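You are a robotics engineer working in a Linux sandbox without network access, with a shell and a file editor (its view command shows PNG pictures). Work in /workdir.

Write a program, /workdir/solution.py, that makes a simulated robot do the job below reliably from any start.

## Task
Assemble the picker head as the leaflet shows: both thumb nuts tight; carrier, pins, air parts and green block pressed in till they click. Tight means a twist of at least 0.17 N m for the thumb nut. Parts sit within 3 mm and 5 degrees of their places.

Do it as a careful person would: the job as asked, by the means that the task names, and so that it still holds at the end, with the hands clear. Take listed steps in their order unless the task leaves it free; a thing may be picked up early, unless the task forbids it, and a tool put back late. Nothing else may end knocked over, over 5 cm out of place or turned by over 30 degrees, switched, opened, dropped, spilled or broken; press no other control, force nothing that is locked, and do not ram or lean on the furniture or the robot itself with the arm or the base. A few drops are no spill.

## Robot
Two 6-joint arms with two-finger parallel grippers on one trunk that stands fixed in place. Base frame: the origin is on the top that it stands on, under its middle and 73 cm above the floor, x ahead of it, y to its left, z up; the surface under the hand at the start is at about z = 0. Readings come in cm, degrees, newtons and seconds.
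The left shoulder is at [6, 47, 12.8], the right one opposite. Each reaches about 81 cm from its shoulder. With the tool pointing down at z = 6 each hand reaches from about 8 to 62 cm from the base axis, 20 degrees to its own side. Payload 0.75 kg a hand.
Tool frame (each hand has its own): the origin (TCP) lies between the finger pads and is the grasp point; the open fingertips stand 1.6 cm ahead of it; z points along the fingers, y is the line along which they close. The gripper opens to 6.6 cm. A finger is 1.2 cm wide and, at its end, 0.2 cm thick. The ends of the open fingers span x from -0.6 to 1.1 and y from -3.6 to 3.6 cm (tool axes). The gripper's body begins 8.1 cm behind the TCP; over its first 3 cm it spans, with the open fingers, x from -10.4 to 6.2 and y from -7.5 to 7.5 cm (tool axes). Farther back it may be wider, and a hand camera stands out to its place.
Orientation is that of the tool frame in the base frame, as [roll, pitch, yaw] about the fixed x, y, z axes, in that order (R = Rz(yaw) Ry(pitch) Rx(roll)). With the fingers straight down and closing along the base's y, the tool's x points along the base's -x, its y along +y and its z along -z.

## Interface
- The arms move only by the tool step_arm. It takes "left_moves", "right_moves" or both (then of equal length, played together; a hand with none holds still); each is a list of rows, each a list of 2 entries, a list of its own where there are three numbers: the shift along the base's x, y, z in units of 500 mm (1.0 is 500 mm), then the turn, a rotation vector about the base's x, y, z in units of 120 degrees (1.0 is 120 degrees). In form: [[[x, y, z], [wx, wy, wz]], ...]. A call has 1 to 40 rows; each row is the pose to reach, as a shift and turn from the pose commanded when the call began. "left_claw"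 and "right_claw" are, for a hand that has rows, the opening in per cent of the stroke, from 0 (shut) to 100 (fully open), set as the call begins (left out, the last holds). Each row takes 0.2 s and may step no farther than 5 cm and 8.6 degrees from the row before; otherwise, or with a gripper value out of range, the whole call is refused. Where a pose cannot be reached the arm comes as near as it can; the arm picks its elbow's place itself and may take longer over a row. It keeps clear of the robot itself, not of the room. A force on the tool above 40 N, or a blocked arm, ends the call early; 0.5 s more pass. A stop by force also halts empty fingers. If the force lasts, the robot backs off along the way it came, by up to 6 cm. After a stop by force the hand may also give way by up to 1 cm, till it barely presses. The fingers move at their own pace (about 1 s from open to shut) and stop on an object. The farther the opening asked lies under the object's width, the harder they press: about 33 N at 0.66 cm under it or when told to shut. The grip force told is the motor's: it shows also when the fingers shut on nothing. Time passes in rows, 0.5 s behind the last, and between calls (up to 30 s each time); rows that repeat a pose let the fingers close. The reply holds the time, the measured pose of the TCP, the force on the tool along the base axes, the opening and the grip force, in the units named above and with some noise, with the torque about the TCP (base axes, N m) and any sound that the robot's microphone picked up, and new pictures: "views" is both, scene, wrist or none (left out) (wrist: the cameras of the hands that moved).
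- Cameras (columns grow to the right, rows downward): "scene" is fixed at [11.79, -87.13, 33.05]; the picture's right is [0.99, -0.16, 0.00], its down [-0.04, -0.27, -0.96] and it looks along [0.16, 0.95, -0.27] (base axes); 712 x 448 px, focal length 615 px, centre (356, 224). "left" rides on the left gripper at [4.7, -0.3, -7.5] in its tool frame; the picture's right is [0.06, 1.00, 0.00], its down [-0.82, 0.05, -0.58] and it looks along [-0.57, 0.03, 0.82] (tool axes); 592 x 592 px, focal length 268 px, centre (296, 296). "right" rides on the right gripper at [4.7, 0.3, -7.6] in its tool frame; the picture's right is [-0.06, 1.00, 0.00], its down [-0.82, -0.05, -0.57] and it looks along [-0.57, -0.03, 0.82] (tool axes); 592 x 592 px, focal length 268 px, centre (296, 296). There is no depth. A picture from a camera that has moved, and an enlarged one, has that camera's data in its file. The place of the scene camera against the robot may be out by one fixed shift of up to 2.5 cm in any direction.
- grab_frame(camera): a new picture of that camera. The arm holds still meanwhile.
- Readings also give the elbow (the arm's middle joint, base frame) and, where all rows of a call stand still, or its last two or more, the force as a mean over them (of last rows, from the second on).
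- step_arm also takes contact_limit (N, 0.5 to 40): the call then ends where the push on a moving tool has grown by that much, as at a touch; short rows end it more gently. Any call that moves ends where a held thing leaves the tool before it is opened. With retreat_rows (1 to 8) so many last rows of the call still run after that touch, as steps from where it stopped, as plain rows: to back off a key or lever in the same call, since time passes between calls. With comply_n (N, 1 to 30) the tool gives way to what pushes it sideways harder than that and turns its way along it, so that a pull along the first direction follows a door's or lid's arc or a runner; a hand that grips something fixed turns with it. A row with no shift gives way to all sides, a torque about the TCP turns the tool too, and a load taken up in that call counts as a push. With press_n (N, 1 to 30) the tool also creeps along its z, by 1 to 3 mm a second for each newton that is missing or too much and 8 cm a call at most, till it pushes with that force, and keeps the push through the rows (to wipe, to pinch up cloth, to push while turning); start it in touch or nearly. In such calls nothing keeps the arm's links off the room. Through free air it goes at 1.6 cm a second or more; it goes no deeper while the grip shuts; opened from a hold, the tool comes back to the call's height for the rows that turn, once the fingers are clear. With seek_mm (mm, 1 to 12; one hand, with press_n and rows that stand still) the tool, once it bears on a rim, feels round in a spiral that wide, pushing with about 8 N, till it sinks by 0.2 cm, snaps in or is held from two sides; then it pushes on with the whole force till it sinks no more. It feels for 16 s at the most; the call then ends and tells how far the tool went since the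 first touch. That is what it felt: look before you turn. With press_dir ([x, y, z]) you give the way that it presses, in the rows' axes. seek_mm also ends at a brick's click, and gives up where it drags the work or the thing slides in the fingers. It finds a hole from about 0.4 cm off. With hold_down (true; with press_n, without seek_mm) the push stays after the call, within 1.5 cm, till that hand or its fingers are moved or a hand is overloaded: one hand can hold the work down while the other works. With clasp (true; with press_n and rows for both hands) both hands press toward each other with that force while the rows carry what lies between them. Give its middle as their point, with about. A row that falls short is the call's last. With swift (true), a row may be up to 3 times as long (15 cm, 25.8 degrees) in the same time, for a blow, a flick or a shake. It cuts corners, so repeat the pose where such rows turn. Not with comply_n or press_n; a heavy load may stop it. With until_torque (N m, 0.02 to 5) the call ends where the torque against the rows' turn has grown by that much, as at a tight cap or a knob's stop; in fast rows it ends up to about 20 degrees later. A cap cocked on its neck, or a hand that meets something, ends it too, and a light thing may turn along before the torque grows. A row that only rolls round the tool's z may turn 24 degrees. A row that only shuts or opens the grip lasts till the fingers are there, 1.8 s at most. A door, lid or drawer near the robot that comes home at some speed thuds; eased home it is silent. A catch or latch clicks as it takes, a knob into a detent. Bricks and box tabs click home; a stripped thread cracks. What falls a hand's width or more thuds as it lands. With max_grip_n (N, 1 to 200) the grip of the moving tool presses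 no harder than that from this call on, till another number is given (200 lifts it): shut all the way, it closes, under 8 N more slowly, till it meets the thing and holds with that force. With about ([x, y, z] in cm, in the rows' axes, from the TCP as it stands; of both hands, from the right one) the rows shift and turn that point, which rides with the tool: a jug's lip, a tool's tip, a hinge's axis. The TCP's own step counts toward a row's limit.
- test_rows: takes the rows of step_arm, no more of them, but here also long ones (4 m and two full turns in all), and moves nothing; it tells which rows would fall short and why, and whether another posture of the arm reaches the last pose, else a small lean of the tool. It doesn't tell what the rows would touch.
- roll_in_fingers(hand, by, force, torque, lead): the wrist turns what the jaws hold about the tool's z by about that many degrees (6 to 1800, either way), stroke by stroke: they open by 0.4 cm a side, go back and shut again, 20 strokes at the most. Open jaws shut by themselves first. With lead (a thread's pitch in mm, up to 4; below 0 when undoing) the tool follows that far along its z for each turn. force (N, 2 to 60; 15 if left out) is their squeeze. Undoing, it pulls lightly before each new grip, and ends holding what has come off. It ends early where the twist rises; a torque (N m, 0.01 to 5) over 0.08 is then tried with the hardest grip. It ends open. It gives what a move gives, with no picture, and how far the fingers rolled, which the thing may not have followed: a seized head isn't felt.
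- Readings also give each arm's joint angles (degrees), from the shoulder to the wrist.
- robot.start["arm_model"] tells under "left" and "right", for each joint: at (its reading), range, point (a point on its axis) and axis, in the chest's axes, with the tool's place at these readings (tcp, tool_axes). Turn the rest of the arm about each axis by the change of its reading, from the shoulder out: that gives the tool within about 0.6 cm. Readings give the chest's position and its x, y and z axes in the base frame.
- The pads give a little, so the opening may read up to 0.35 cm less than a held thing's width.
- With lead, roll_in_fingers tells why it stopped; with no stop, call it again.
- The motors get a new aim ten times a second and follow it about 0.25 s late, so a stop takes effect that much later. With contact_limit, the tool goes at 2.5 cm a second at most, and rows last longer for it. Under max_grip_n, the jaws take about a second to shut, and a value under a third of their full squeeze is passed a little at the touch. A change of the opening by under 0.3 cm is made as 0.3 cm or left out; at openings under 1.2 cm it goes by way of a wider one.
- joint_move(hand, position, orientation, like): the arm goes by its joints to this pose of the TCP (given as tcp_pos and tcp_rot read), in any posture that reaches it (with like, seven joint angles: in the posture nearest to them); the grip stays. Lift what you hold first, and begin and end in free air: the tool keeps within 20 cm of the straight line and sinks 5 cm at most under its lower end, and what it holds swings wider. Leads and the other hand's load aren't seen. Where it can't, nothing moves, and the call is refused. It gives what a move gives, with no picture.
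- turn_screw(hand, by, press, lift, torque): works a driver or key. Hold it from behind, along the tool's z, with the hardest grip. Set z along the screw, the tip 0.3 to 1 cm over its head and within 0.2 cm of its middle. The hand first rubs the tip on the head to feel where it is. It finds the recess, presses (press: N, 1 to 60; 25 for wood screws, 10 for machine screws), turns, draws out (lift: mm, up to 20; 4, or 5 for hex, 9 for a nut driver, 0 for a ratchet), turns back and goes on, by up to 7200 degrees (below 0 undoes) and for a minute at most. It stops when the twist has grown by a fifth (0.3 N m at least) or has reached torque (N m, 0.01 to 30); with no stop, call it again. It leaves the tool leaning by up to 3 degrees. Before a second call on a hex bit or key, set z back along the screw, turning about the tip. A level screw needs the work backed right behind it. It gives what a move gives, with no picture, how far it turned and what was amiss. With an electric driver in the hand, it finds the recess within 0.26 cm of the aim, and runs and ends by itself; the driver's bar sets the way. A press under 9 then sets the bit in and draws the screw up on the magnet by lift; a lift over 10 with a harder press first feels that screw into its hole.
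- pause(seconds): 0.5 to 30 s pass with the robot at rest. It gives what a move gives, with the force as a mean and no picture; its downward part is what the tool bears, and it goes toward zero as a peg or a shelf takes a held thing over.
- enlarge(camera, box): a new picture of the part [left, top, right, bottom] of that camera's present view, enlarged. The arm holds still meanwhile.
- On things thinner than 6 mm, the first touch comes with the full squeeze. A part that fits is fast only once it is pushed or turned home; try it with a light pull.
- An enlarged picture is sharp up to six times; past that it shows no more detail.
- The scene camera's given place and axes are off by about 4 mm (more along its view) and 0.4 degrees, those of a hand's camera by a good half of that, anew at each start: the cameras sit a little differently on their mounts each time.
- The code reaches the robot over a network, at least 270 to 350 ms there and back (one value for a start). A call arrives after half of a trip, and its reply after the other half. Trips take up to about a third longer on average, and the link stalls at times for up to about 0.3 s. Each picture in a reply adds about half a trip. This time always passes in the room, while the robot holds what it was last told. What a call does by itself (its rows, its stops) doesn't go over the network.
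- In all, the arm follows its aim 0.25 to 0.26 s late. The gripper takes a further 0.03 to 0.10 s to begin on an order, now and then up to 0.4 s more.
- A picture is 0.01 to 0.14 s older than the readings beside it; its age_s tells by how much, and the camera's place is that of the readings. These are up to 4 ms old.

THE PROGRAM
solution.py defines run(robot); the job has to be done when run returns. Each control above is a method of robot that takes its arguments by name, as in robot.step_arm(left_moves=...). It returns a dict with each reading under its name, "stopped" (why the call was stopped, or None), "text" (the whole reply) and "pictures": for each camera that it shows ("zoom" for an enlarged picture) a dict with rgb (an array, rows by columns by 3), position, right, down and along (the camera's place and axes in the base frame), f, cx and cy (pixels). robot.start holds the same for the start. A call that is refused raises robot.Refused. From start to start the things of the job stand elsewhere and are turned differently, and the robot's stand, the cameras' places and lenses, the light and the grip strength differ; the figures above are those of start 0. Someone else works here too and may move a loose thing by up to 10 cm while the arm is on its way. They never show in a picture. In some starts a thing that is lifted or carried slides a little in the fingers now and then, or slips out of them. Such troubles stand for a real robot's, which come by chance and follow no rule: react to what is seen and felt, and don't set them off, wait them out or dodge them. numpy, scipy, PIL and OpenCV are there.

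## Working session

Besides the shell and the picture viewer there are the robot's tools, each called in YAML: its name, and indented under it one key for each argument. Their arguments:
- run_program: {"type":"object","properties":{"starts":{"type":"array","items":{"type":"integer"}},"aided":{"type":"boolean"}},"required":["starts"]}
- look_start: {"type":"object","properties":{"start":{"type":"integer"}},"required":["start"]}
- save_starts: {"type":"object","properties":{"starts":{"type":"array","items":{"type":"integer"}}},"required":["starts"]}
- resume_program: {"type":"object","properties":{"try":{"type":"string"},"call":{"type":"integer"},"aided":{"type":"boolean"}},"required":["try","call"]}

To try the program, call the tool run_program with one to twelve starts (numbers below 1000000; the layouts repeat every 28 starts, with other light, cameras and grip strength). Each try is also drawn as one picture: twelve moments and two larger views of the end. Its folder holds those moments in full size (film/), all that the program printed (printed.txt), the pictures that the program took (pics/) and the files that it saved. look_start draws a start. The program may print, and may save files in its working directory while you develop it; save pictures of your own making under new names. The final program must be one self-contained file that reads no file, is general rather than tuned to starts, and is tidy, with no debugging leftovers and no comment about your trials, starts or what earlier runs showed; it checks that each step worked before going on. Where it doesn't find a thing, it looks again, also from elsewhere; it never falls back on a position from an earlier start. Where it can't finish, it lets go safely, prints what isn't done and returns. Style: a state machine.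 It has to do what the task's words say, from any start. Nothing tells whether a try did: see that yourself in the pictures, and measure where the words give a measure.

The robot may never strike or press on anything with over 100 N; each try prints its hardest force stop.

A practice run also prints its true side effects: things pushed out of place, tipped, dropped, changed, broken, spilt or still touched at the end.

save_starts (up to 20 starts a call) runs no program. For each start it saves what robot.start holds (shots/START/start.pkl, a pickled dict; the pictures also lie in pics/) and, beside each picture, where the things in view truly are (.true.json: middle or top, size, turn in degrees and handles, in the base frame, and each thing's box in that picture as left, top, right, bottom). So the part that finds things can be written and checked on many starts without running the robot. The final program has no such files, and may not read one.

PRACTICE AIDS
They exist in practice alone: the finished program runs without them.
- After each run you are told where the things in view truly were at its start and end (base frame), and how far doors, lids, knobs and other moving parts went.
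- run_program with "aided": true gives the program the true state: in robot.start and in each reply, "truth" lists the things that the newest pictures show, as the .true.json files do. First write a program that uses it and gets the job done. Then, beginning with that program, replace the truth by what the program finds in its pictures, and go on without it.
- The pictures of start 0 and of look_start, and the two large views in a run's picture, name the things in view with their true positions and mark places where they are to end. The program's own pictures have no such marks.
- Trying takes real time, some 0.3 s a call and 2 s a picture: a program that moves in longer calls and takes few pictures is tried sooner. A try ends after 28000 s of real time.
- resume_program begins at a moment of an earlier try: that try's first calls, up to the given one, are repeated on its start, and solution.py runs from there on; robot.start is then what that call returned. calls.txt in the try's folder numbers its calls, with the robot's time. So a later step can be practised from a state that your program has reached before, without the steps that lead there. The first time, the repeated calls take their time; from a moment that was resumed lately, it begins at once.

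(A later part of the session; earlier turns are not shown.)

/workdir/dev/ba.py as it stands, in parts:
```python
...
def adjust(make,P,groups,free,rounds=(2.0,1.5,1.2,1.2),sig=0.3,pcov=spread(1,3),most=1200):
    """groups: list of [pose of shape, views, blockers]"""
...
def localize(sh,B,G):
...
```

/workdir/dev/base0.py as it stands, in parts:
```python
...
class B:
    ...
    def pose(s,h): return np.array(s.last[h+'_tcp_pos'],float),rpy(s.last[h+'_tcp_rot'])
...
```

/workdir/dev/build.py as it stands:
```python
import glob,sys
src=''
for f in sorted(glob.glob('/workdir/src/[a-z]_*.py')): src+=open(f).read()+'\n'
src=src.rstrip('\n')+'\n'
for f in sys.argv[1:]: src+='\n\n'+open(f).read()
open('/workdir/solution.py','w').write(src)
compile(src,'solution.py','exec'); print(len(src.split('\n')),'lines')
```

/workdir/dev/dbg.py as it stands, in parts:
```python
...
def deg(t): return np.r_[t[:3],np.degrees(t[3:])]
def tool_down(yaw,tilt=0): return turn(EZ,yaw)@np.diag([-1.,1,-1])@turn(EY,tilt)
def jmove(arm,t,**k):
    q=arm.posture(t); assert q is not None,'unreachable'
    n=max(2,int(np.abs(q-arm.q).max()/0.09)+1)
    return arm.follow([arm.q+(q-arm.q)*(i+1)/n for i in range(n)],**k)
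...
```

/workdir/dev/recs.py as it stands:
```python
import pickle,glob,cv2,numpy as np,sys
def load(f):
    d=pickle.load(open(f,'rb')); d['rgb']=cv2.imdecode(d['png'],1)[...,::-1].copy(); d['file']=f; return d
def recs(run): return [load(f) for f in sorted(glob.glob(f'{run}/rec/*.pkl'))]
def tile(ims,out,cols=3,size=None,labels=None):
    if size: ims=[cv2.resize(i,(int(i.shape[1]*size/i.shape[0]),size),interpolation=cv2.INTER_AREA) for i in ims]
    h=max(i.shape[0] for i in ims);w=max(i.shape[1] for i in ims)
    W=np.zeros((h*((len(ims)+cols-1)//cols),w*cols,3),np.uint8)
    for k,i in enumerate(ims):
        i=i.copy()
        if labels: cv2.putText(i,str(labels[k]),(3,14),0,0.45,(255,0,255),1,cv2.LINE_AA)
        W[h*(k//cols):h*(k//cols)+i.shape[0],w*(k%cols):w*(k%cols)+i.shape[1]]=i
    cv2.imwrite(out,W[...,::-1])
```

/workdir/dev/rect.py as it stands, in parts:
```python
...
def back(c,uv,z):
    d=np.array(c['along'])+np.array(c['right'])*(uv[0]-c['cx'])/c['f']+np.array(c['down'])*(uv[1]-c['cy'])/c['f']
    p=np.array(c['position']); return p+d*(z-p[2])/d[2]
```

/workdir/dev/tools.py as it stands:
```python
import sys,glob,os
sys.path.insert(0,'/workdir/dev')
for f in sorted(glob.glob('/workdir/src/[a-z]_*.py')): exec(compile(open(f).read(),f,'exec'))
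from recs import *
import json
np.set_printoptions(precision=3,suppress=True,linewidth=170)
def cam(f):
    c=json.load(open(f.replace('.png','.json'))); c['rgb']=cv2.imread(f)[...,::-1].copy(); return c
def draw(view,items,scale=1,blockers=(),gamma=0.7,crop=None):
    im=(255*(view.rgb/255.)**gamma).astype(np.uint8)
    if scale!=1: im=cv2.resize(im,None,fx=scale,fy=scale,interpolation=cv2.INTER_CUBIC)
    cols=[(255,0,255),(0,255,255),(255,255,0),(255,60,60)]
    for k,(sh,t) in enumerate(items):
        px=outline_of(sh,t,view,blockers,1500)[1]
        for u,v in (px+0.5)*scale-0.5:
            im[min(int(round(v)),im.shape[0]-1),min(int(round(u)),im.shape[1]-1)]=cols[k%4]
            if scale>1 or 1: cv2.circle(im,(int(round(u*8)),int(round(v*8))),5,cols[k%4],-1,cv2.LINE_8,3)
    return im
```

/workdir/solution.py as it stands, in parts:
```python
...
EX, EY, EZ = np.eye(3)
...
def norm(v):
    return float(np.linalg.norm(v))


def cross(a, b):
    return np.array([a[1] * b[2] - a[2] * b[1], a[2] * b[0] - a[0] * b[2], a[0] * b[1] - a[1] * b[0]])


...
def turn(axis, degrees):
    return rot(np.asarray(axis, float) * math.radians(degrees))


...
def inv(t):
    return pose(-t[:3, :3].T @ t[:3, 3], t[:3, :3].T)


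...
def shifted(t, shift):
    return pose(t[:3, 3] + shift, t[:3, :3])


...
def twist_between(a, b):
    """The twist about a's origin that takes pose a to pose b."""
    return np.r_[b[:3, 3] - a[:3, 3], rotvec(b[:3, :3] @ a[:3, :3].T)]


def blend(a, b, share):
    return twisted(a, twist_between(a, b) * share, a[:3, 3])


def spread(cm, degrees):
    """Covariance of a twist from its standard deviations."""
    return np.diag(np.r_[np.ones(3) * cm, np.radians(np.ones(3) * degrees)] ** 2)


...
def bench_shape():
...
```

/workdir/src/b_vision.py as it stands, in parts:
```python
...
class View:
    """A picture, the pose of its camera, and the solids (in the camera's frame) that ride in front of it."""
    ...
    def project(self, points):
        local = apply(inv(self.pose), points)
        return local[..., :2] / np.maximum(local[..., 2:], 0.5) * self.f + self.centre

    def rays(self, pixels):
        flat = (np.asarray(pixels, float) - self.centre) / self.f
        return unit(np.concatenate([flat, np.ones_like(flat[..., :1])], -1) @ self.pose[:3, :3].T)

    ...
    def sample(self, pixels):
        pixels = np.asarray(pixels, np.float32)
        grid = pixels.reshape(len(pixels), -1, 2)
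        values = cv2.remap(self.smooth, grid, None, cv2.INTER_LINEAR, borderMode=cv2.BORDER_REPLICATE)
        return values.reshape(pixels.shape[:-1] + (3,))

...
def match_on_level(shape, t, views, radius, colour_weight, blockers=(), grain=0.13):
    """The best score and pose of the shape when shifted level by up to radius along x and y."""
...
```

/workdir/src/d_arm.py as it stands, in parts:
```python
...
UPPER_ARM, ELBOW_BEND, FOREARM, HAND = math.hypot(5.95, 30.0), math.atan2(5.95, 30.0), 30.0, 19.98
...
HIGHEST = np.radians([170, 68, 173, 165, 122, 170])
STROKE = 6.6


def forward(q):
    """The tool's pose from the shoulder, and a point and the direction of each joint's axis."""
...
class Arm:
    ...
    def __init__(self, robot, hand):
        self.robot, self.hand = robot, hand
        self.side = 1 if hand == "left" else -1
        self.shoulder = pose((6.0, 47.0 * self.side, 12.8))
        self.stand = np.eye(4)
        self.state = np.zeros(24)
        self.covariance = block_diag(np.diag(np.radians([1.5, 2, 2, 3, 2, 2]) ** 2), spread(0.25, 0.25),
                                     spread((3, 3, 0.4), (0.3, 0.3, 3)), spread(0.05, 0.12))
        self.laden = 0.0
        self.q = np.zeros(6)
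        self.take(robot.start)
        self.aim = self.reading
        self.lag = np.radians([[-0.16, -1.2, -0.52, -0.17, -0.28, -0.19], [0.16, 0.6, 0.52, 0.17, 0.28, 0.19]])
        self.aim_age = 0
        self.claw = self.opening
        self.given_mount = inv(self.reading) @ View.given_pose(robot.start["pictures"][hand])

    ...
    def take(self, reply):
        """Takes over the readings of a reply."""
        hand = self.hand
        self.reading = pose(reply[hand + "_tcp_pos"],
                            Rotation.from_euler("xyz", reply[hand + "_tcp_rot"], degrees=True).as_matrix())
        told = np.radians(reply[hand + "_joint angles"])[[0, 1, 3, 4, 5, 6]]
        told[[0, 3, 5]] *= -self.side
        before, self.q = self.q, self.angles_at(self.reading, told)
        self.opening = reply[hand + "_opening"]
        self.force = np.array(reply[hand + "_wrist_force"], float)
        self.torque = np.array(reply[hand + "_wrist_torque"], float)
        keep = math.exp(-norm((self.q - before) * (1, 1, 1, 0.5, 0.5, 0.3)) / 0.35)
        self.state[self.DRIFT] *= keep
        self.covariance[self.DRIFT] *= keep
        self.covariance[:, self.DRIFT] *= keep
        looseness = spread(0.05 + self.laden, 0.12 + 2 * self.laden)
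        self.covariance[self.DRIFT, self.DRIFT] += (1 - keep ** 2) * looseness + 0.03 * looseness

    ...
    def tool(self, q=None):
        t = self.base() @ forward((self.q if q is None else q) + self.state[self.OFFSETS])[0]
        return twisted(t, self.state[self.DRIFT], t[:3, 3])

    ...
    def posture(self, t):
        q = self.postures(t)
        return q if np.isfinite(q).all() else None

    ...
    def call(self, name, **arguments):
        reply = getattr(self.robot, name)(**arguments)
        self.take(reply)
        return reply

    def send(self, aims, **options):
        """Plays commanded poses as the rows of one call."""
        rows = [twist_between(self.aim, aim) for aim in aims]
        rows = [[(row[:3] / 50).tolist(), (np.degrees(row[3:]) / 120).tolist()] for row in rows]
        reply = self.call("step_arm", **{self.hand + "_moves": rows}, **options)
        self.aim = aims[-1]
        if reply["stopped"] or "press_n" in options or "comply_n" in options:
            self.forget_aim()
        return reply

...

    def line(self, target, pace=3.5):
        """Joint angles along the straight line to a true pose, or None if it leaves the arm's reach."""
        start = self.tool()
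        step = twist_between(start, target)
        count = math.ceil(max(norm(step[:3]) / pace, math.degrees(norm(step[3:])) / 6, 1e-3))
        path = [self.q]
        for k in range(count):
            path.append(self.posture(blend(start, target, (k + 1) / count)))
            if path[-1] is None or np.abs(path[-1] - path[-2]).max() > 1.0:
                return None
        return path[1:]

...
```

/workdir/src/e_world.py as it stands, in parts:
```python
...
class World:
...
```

```bash
cd /workdir && python - <<'E'
s=open('src/d_arm.py').read()
s=s.replace('''STROKE = 6.6
''','''STIFFNESS = np.degrees([1.6, 2.07, 3.15, 0.55, 1.2, 0.14])
LEAST_STEP = np.radians([0.04, 0.06, 0.06, 0.1, 0.08, 0.2])
STROKE = 6.6
''')
old=s[s.index("        self.aim = self.reading\n"):s.index("        self.claw = self.opening\n")]
s=s.replace(old,'''        self.aim, self.aim_doubt = self.reading, 10.0
        self.extra_lag = np.zeros((2, 6))
''')
s=s.replace('''        self.force = np.array(reply[hand + "_wrist_force"], float)
''','''        self.force = np.array(reply.get(hand + "_mean force") or reply[hand + "_wrist_force"], float)
''')
old=s[s.index("    def send(self, aims"):s.index("    def line(self, target")]
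new='''    def friction(self, q):
        """How far each joint's aim must lead it to move it backward and forward."""
        lever = UPPER_ARM * math.sin(q[1] + ELBOW_BEND) + FOREARM * math.sin(q[1] + q[2])
        torques = np.array([[-0.23, -0.7 - 0.05 * lever, -1.55, -0.085, -0.31, -0.025],
                            [0.23, 0.37 + 0.027 * lever, 1.35, 0.085, 0.31, 0.025]])
        return torques / STIFFNESS + self.extra_lag

    def lag(self):
        """How far each joint's aim leads it now, by its motor's torque."""
        _, points, axes = forward(self.q)
        return -(axes * (np.cross(points[4] - points, self.force) / 100 + self.torque)).sum(1) / STIFFNESS

    def find_aim(self, heading=np.zeros(6)):
        """Corrects the record of the commanded pose. heading: which way each joint has just moved freely."""
        lag, limits = self.lag(), self.friction(self.q)
        ends = np.where(heading > 0, limits[1], limits[0])
        faint = np.array([1, 0, 0, 1, 0, 1], bool)
        lag = np.where(faint, np.where(heading != 0, ends, np.clip(lag, *limits)), lag)
        self.extra_lag += 0.4 * np.clip(lag - ends, -0.012, 0.012) * (heading == [[-1], [1]])
        gain = self.aim_doubt / (self.aim_doubt + 1)
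        self.aim, self.aim_doubt = blend(self.aim, self.shoulder @ forward(self.q + lag)[0], gain), gain

    def send(self, aims, **options):
        """Plays commanded poses as the rows of one call."""
        rows = [twist_between(self.aim, aim) for aim in aims]
        self.aim_doubt += 0.1 + norm(rows[-1] * (0.2, 0.2, 0.2, 10, 10, 10)) ** 2
        rows = [[(row[:3] / 50).tolist(), (np.degrees(row[3:]) / 120).tolist()] for row in rows]
        reply = self.call("step_arm", **{self.hand + "_moves": rows}, **options)
        self.aim = aims[-1]
        if reply["stopped"] or "press_n" in options:
            self.aim_doubt = 10.0
            self.find_aim()
        return reply

    def follow(self, path, pace=3.5, rest=2, free=True, **options):
        """Moves through joint angles. Each joint's aim runs ahead of it by as much as its friction holds it back."""
        aims, q = [self.aim], self.q
        for goal in path:
            heading = np.sign(goal - q) * (np.abs(goal - q) > LEAST_STEP)
            q = np.where(heading != 0, goal, q)
            low, high = self.friction(q)
            ahead = (high + low) / 2 + heading * (high - low) / 2
            ahead[2] = max(ahead[2], ELBOW_BEND + 0.06 - q[2])
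            aim = self.shoulder @ forward(q + ahead)[0]
            step = twist_between(aims[-1], aim)
            count = math.ceil(max(norm(step[:3]) / min(1.35 * pace + 1, 4.9), math.degrees(norm(step[3:])) / 8.4, 1e-3))
            aims += [blend(aims[-1], aim, (k + 1) / count) for k in range(count)]
        aims = aims[1:] + aims[-1:] * rest
        before = self.q
        for first in range(0, len(aims), 40):
            reply = self.send(aims[first:first + 40], **options)
            if reply["stopped"]:
                return reply
        self.find_aim(heading * (np.abs(self.q - before) > np.radians(0.2)) * free)
        return reply

'''
s=s.replace(old,new)
open('src/d_arm.py','w').write(s)
E
cat > dev/x3.py <<'E'
def run(robot):
    w=World(robot); L,R=w.arms
    rng=np.random.default_rng(0); log=[]
    for a,o in ((R,L),(L,R)):
        jmove(o,pose((22,42*o.side,24),tool_down(0)))
        for k in range(9):
            while 1:
                t=pose((rng.uniform(15,40),a.side*rng.uniform(-12,35),rng.uniform(17,21)),tool_down(-a.side*rng.uniform(-30,150),rng.uniform(-35,35)))
                q=a.posture(t)
                if q is not None and np.abs(q-a.q).max()<2 and a.posture(shifted(t,(0,0,-3))) is not None: break
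            jmove(a,t); E=[deg(twist_between(t,a.tool()))]
            for i,d in enumerate((-1,-1,-1,-1.5,-2,-2.5)):
                g=shifted(t,(0,0,d)); p=a.line(g,0.5)
                if p: a.follow(p,0.5)
                E.append(deg(twist_between(g,a.tool())))
            log.append((a.hand,np.degrees(a.q),np.array(E)))
    pickle.dump(log,open('log.pkl','wb'))
E
python dev/build.py dev/dbg.py dev/x3.py
```

```text
1110 lines
```

run_program:
  starts: [1]

```text
start 1: the program ran to its end; ended at 253 s after 128 calls; force stops 0; side effects: none; picture: runs/013_start1/film.png
truly, at the start (base frame, cm): insulating plate middle [37.8, 30.5, 2.0], turned -90.0 degrees; cylinder block middle [21.0, 30.5, 3.1], turned -90.0 degrees; return spring middle [7.3, 3.4, 1.1], turned 7.0 degrees; brass piston middle [18.1, 7.3, 3.5], turned 90.0 degrees; end plate middle [29.4, 30.5, 2.0], turned -90.0 degrees; code reader middle [47.2, -19.6, 1.2], turned 3.0 degrees; thumb nut middle [13.1, 20.8, 0.8], turned 100.0 degrees; thumb nut middle [16.5, -13.6, 1.6], turned -24.0 degrees; pin carrier middle [25.4, -13.8, 2.0], turned -65.0 degrees; gripper pin middle [38.5, -8.0, 3.6], turned -90.0 degrees; gripper pin middle [38.5, -11.0, 3.6], turned -90.0 degrees; gripper pin middle [38.5, -14.0, 3.6], turned -90.0 degrees; gripper pin middle [38.5, -17.0, 3.6], turned -90.0 degrees; air fitting middle [22.1, -20.9, 1.5], turned 137.0 degrees; air silencer middle [18.4, -21.6, 1.5], turned -160.0 degrees; terminal block middle [14.3, -2.6, 1.1], turned 180.0 degrees
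truly, at the end (base frame, cm): insulating plate middle [37.8, 30.5, 2.0], turned -90.0 degrees; cylinder block middle [21.0, 30.5, 3.1], turned -90.0 degrees; return spring middle [7.3, 3.4, 1.1], turned 7.0 degrees; end plate middle [29.4, 30.5, 2.0], turned -90.0 degrees; code reader middle [47.2, -19.6, 1.2], turned 3.0 degrees; thumb nut middle [13.1, 20.8, 0.8], turned 100.0 degrees; thumb nut middle [16.5, -13.6, 1.6], turned -24.0 degrees; pin carrier middle [25.4, -13.8, 2.0], turned -65.0 degrees; gripper pin middle [38.5, -8.0, 3.6], turned -90.0 degrees; gripper pin middle [38.5, -11.0, 3.6], turned -90.0 degrees; gripper pin middle [38.5, -14.0, 3.6], turned -90.0 degrees; gripper pin middle [38.5, -17.0, 3.6], turned -90.0 degrees; air fitting middle [22.1, -20.9, 1.5], turned 137.0 degrees; air silencer middle [18.4, -21.6, 1.5], turned -160.0 degrees; terminal block middle [14.3, -2.6, 1.1], turned 180.0 degrees; picker parts board middle [29.0, 9.0, 1.1], turned -90.0 degrees
```

```bash
cd /workdir && cat > dev/fr7.py <<'E'
import pickle,numpy as np,glob
np.set_printoptions(precision=2,suppress=True,linewidth=170)
log=pickle.load(open(sorted(glob.glob('runs/*/log.pkl'))[-1],'rb'))
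for h,q,E in log: print(h[0],q[[1,2,4]].round(),'lat',np.hypot(E[:,0],E[:,1]),'z',E[:,2],'rot',np.linalg.norm(E[:,3:5],axis=1).round(1))
A=np.array([E for _,_,E in log]); print(np.sqrt((A**2).mean(0)))
E
python dev/fr7.py
```

```text
r [39. 51. 94.] lat [0.1  0.12 0.16 0.11 0.05 0.06 0.03] z [-0.3   0.11 -0.54  0.81 -0.23  0.06 -0.29] rot [0.7 0.2 0.7 0.7 0.2 0.3 0.2]
r [-27. 128.  75.] lat [0.21 0.15 0.1  0.08 0.05 0.05 0.03] z [ 1.15  0.    0.02 -0.04  0.    0.   -0.04] rot [1.1 0.2 0.1 0.4 0.2 0.1 0.1]
r [-21. 121.  87.] lat [0.09 0.02 0.1  0.12 0.1  0.07 0.05] z [-0.01  0.02 -0.04 -0.06 -0.12 -0.12 -0.08] rot [0.8 0.2 0.2 0.1 0.2 0.2 0.2]
r [27. 67. 88.] lat [0.2  0.16 0.04 0.1  0.11 0.09 0.09] z [-0.68  0.14  0.11  0.05 -0.3  -0.   -0.12] rot [1.  0.6 0.3 0.2 0.3 0.2 0. ]
r [ 6. 92. 80.] lat [0.3  0.11 0.11 0.01 0.07 0.01 0.1 ] z [ 0.35  0.17 -0.12  0.06 -0.07 -0.04 -0.02] rot [0.5 0.5 0.  0.1 0.1 0.2 0.1]
r [24. 70. 81.] lat [0.04 0.05 0.1  0.11 0.1  0.14 0.09] z [-0.29  0.16 -0.13  0.02  0.04  0.15 -0.42] rot [2.  0.2 0.2 0.1 0.1 0.1 0.1]
r [  2. 103.  69.] lat [0.14 0.1  0.06 0.05 0.09 0.09 0.03] z [ 0.38 -0.07  0.01  0.    0.09 -0.1  -0.02] rot [0.4 0.3 0.2 0.1 0.2 0.1 0.1]
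r [26. 69. 71.] lat [0.11 0.08 0.1  0.04 0.05 0.04 0.06] z [-0.38 -0.13  0.24  0.11 -0.02 -0.01  0.03] rot [1.5 0.1 0.2 0.  0.1 0.1 0.2]
r [25. 69. 63.] lat [0.33 0.07 0.07 0.07 0.04 0.04 0.16] z [ 0.1  -0.33  0.19 -0.17 -0.11  0.01 -0.4 ] rot [0.9 0.5 0.2 0.3 0.1 0.1 0.3]
l [-0. 98. 81.] lat [0.31 0.14 0.28 0.16 0.18 0.09 0.06] z [-0.4   0.15 -0.29  0.02 -0.   -0.    0.05] rot [1.3 0.1 0.4 0.2 0.3 0.2 0.4]
l [17. 80. 81.] lat [0.17 0.15 0.01 0.1  0.07 0.08 0.05] z [-0.27 -0.1   0.08 -0.01 -0.12 -0.1  -0.12] rot [0.5 0.4 0.3 0.3 0.1 0.3 0.1]
l [10. 87. 94.] lat [0.1  0.09 0.15 0.09 0.05 0.03 0.06] z [ 0.25  0.13  0.07 -0.07 -0.06 -0.09 -0.06] rot [2.  0.3 0.2 0.2 0.3 0.1 0.2]
l [19. 74. 91.] lat [0.13 0.1  0.09 0.04 0.01 0.07 0.02] z [-0.11  0.1  -0.04  0.06 -0.01  0.12  0.09] rot [0.7 0.2 0.4 0.2 0.3 0.2 0.1]
l [ 2. 97. 64.] lat [0.07 0.1  0.05 0.08 0.21 0.11 0.04] z [ 0.11  0.08 -0.07 -0.08 -0.09  0.09  0.05] rot [1.4 0.2 0.1 0.2 0.1 0.2 0.1]
l [-28. 132.  71.] lat [0.14 0.08 0.06 0.01 0.07 0.04 0.09] z [ 0.35  0.19 -0.   -0.    0.07  0.03 -0.  ] rot [1.2 0.1 0.2 0.3 0.2 0.2 0.1]
l [  0. 101.  65.] lat [0.05 0.05 0.09 0.02 0.12 0.25 0.02] z [-0.44 -0.1  -0.12 -0.04 -0.2  -0.26  0.09] rot [1.3 0.5 0.3 0.2 0.1 0.3 0.3]
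l [-12. 115.  79.] lat [0.09 0.07 0.07 0.03 0.07 0.08 0.13] z [0.17 0.13 0.05 0.02 0.02 0.   0.03] rot [1.7 0.3 0.3 0.2 0.3 0.1 0.2]
l [  5. 101.  59.] lat [0.28 0.28 0.08 0.07 0.16 0.08 0.13] z [-0.19 -0.04  0.07 -0.04 -0.27 -0.16 -0.05] rot [1.5 0.2 0.3 0.2 0.2 0.5 0.3]
[[0.08 0.16 0.41 0.88 0.87 0.32]
 [0.08 0.09 0.14 0.22 0.23 0.2 ]
 [0.06 0.09 0.18 0.21 0.19 0.2 ]
 [0.05 0.06 0.2  0.22 0.15 0.18]
 [0.07 0.08 0.14 0.17 0.13 0.15]
 [0.06 0.07 0.1  0.15 0.15 0.15]
 [0.05 0.06 0.16 0.16 0.12 0.16]]
```

```bash
cd /workdir && cat > dev/leaf.py <<'E'
from tools import *
XY={}
for ks,xy in (((0,2,5,12),(37.5,-1)),((1,3,8,9,14),(32.5,9)),((4,),(37.5,4)),((6,7),(32.5,4)),((10,15),(42.5,9)),((11,),(42.5,4)),((13,16,17),(42.5,-6))):
    for k in ks: XY[k]=xy
if __name__=='__main__':
  ims=[]
  for k in (1,2,3,4,5,7,8,9,10,11,13,14,15,16,17):
    st=pickle.load(open(f'shots/{k}/start.pkl','rb')); v=View(st['pictures']['scene']); v.pose=shifted(v.pose,(-XY[k][0],-XY[k][1],0))
    b=bench_shape(); s,t=match_on_level(b,np.eye(4),[v],4,0.,grain=0.2); v.pose=inv(t)@v.pose
    gx,gy=np.meshgrid(np.arange(45,-45,-0.25),np.arange(50,-58,-0.25),indexing='ij')
    im=np.uint8(v.sample(v.project(np.stack([gx,gy,0*gx],-1)))); im=np.uint8(255*(im/255)**0.7)
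    for x in (10,15,20,30): cv2.line(im,(0,(45-x)*4),(20,(45-x)*4),(255,0,0),1)
    for x in (13,): cv2.line(im,(0,(45-x)*4),(999,(45-x)*4),(255,0,0),1)
    for y in (-18,18): cv2.line(im,((50-y)*4,0),((50-y)*4,130),(255,0,0),1)
    ims.append(im)
  tile(ims,'pics/a.png',4,labels=(1,2,3,4,5,7,8,9,10,11,13,14,15,16,17))
E
python dev/leaf.py
```

```text
(no output)
```

View /workdir/pics/a.png

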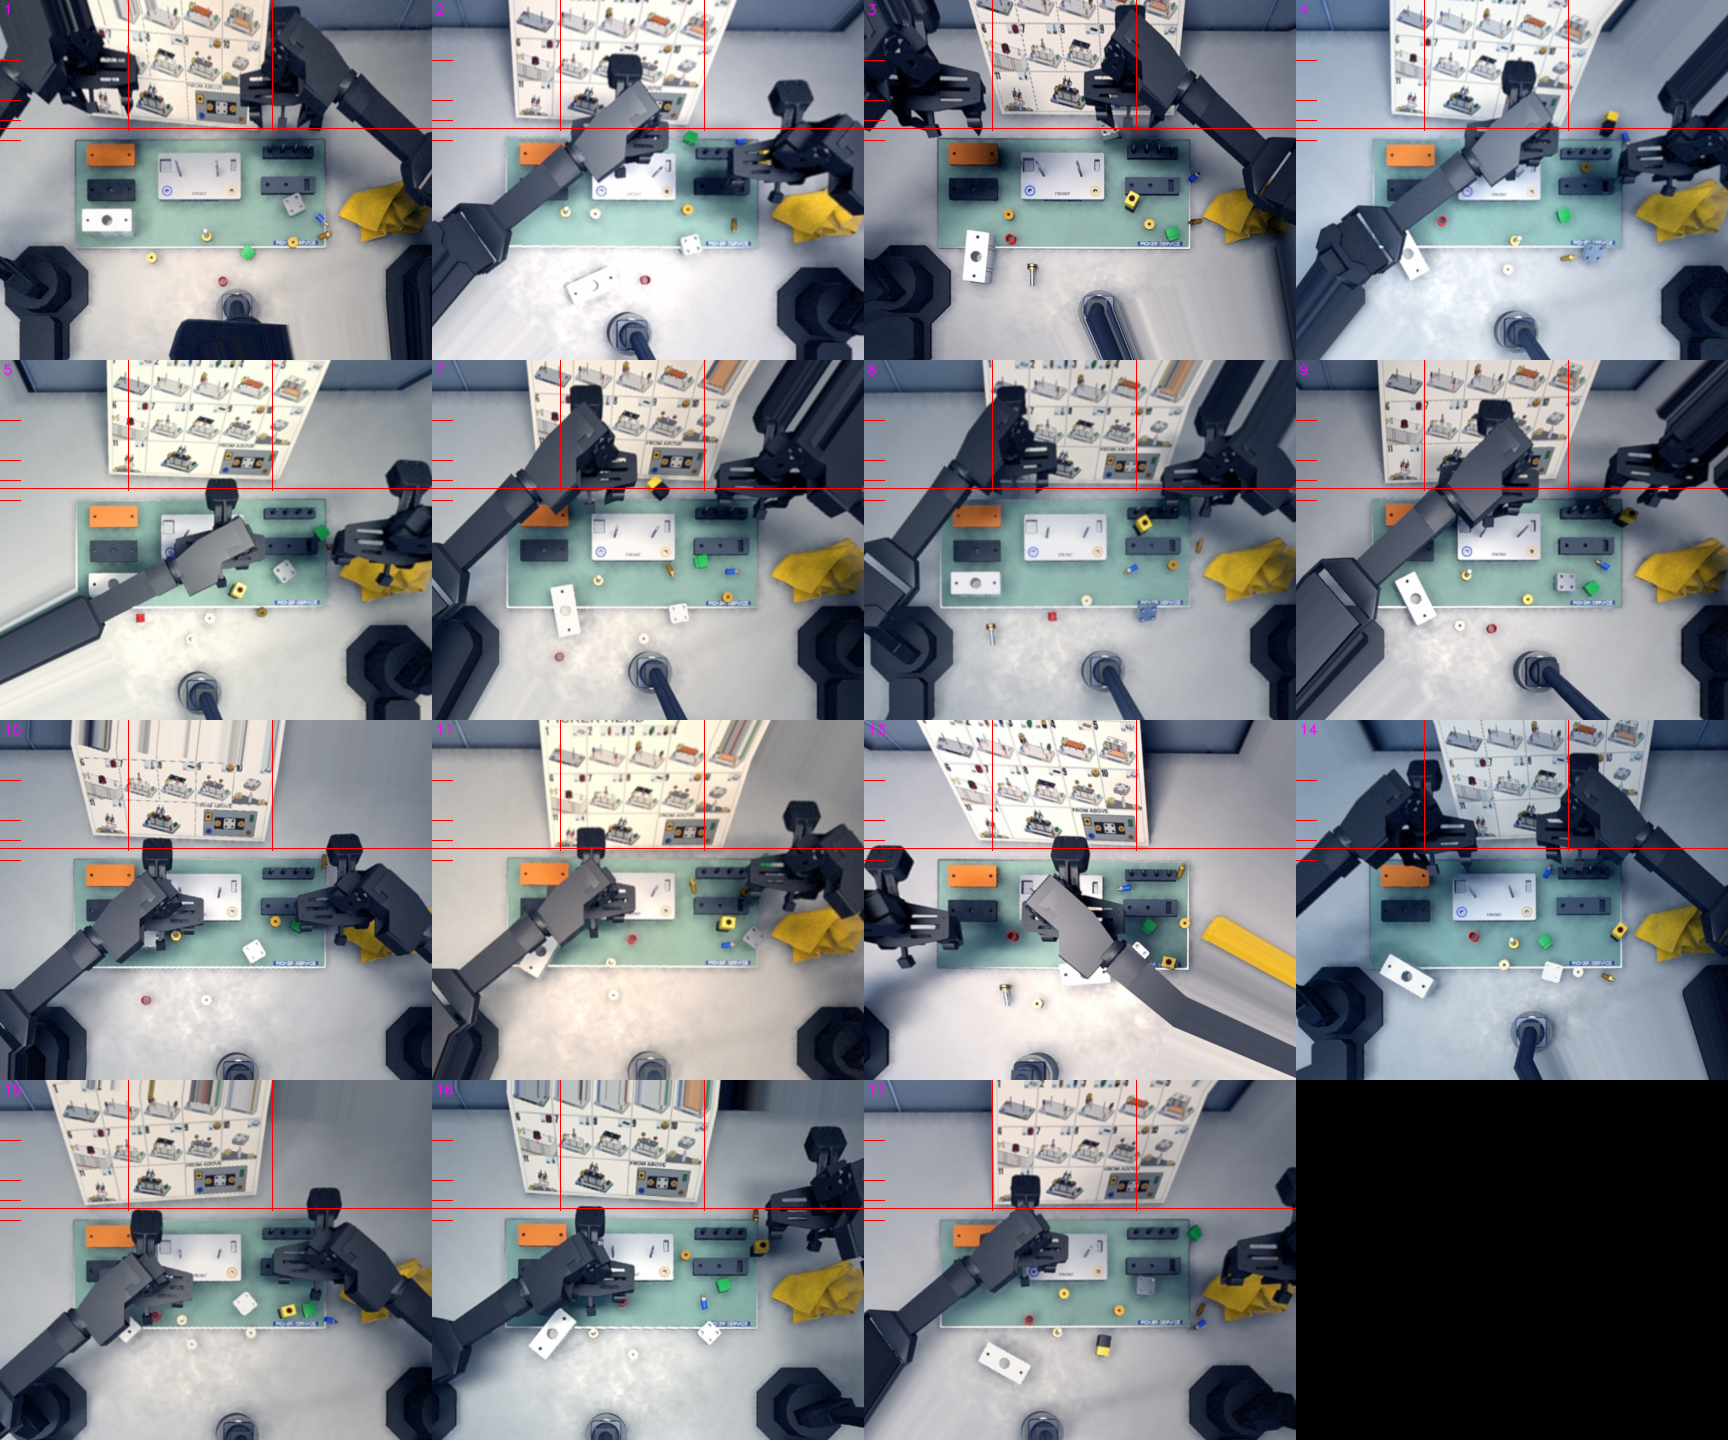

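```bash
cd /workdir && cat > dev/leaf2.py <<'E'
from ba import *
B=pose((32.5,9,0)); sh=bench_shape(); V=[]
for f in sorted(glob.glob('runs/011_start1/pics/*_right.png'))[3:]:
    v=View(cam(f)); G=dict(views=[v],tool=v.pose@pose((0,0,9)),given=v.pose.copy())
    fit=localize(sh,B,G); v.pose=inv(B)@v.pose; V.append(v); print(f[-13:],round(fit.score,2),end='; ')
pickle.dump([(v.rgb,v.pose,v.f) for v in V],open('dev/v011.pkl','wb'))
ims=[v.rgb for v in V]; tile([ims[i] for i in (0,3,12,11)],'pics/a.png',2)
E
python dev/leaf2.py
```

```text
012_right.png 0.69; 014_right.png 0.69; 023_right.png 0.81; 026_right.png 0.7; 028_right.png 0.7; 037_right.png 0.65; 040_right.png 0.65; 043_right.png 0.64; 051_right.png 0.67; 054_right.png 0.85; 056_right.png 0.77; 065_right.png 0.69; 067_right.png 0.67; 070_right.png 0.66; 078_right.png 0.63; 
```

View /workdir/pics/a.png

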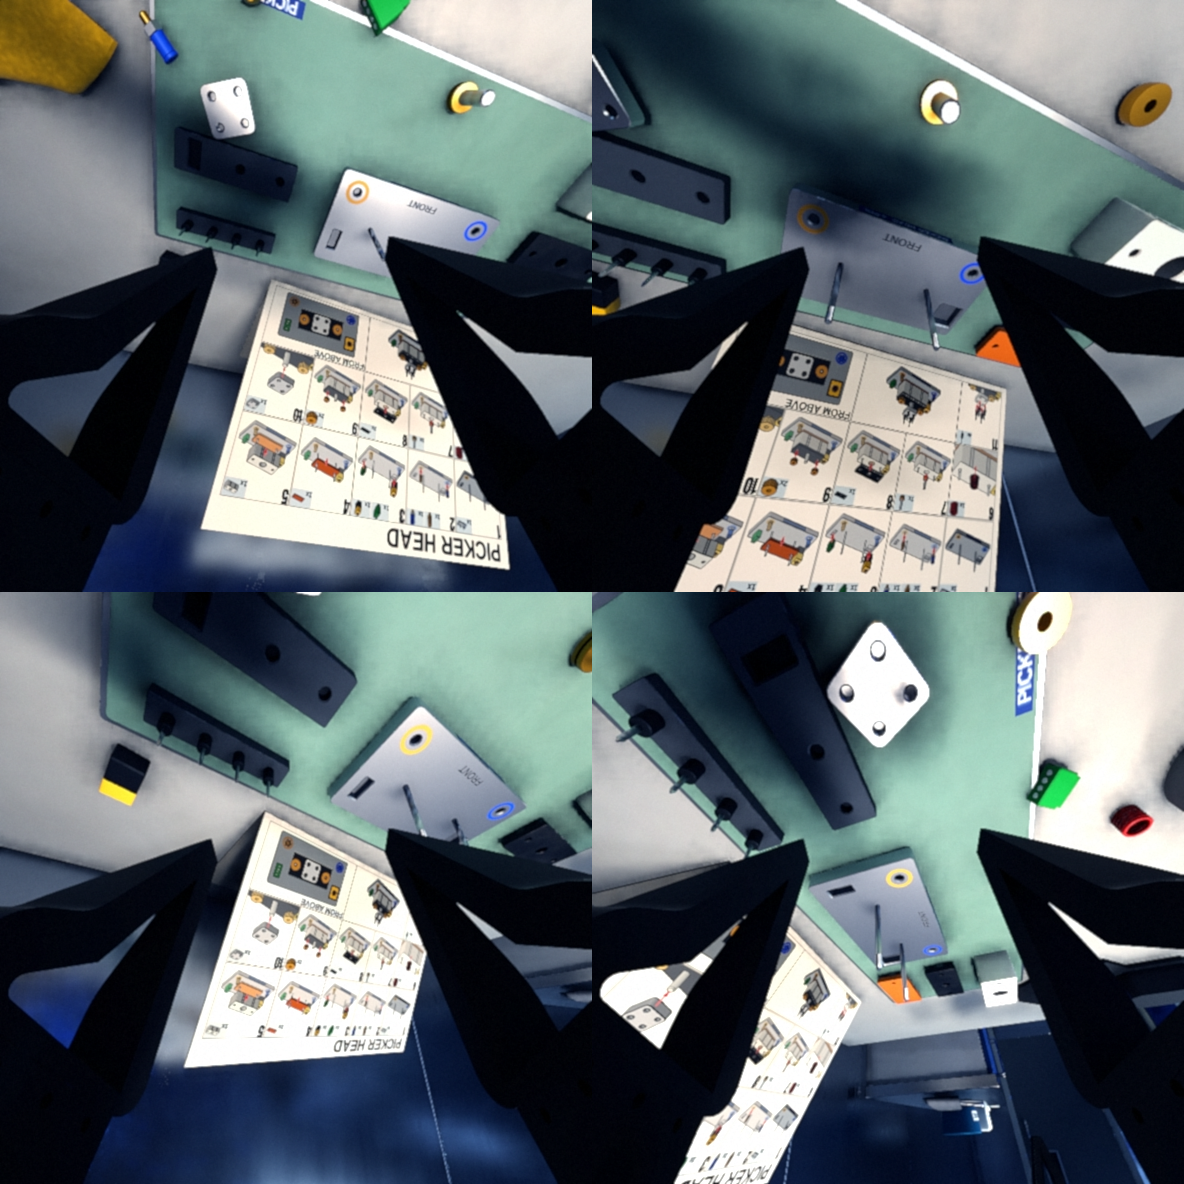

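```bash
cd /workdir && cat > dev/leaf3.py <<'E'
from tools import *
V=[View(dict(rgb=r,f=f,cx=296,cy=296),p) for r,p,f in pickle.load(open('dev/v011.pkl','rb'))]
def tri(obs):
    A=0;b=0
    for i,px in obs:
        d=V[i].rays(px); M=np.eye(3)-np.outer(d,d); A=A+M; b=b+M@V[i].pose[:3,3]
    return np.linalg.solve(A,b)
a=tri([(0,(272,280)),(12,(266,220))]); b=tri([(3,(415,390)),(11,(268,411))]); c=tri([(0,(201,528)),(12,(184,475))]); d=tri([(0,(509,569)),(12,(404,460))])
print(a,b,c,d,norm(a-b),norm(c-d),norm(a-c),norm(b-d))
import ba
def make(P,S=Shape):
    s=S(0.6); up=np.array([np.sin(P['a']),0,np.cos(P['a'])]); n=np.array([-up[2],0,up[0]])
    C=[np.array([0,y*P['w']/2,P['z']])+up*h*P['h'] for y,h in((-1,0),(1,0),(1,1),(-1,1))]
    for u,v in zip(C,C[1:]+C[:1]): s.line(u,v,n,n)
    return s
t=pose((a+b)/2*(1,1,0),turn(EZ,np.degrees(np.arctan2(-(b-a)[0],(b-a)[1]))))
G=[[t,V,()]]
P=ba.adjust(make,dict(a=np.arctan2((c-a)[0],(c-a)[2]),w=norm(a-b),h=norm(a-c),z=0.2),G,['a','w','h','z'],rounds=(6,4,3,2,2,1.5,1.5),sig=0.5,pcov=spread((1,1,1e-3),(1e-3,1e-3,3)))
print(G[0][0],np.degrees(P['a']))
E
python dev/leaf3.py | tail -9
```

```text
round 2 score 0.693 max step 0.080
round 2 score 0.704 max step 0.046
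round 1.5 score 0.683 max step 0.069
round 1.5 score 0.687 max step 0.048
a=0.516(0.001), w=42.248(0.038), h=30.081(0.022), z=0.557(0.020)
[[ 0.995  0.095 -0.    14.154]
 [-0.095  0.995 -0.     6.811]
 [ 0.     0.     1.     0.   ]
 [ 0.     0.     0.     1.   ]] 29.589453257849932
```

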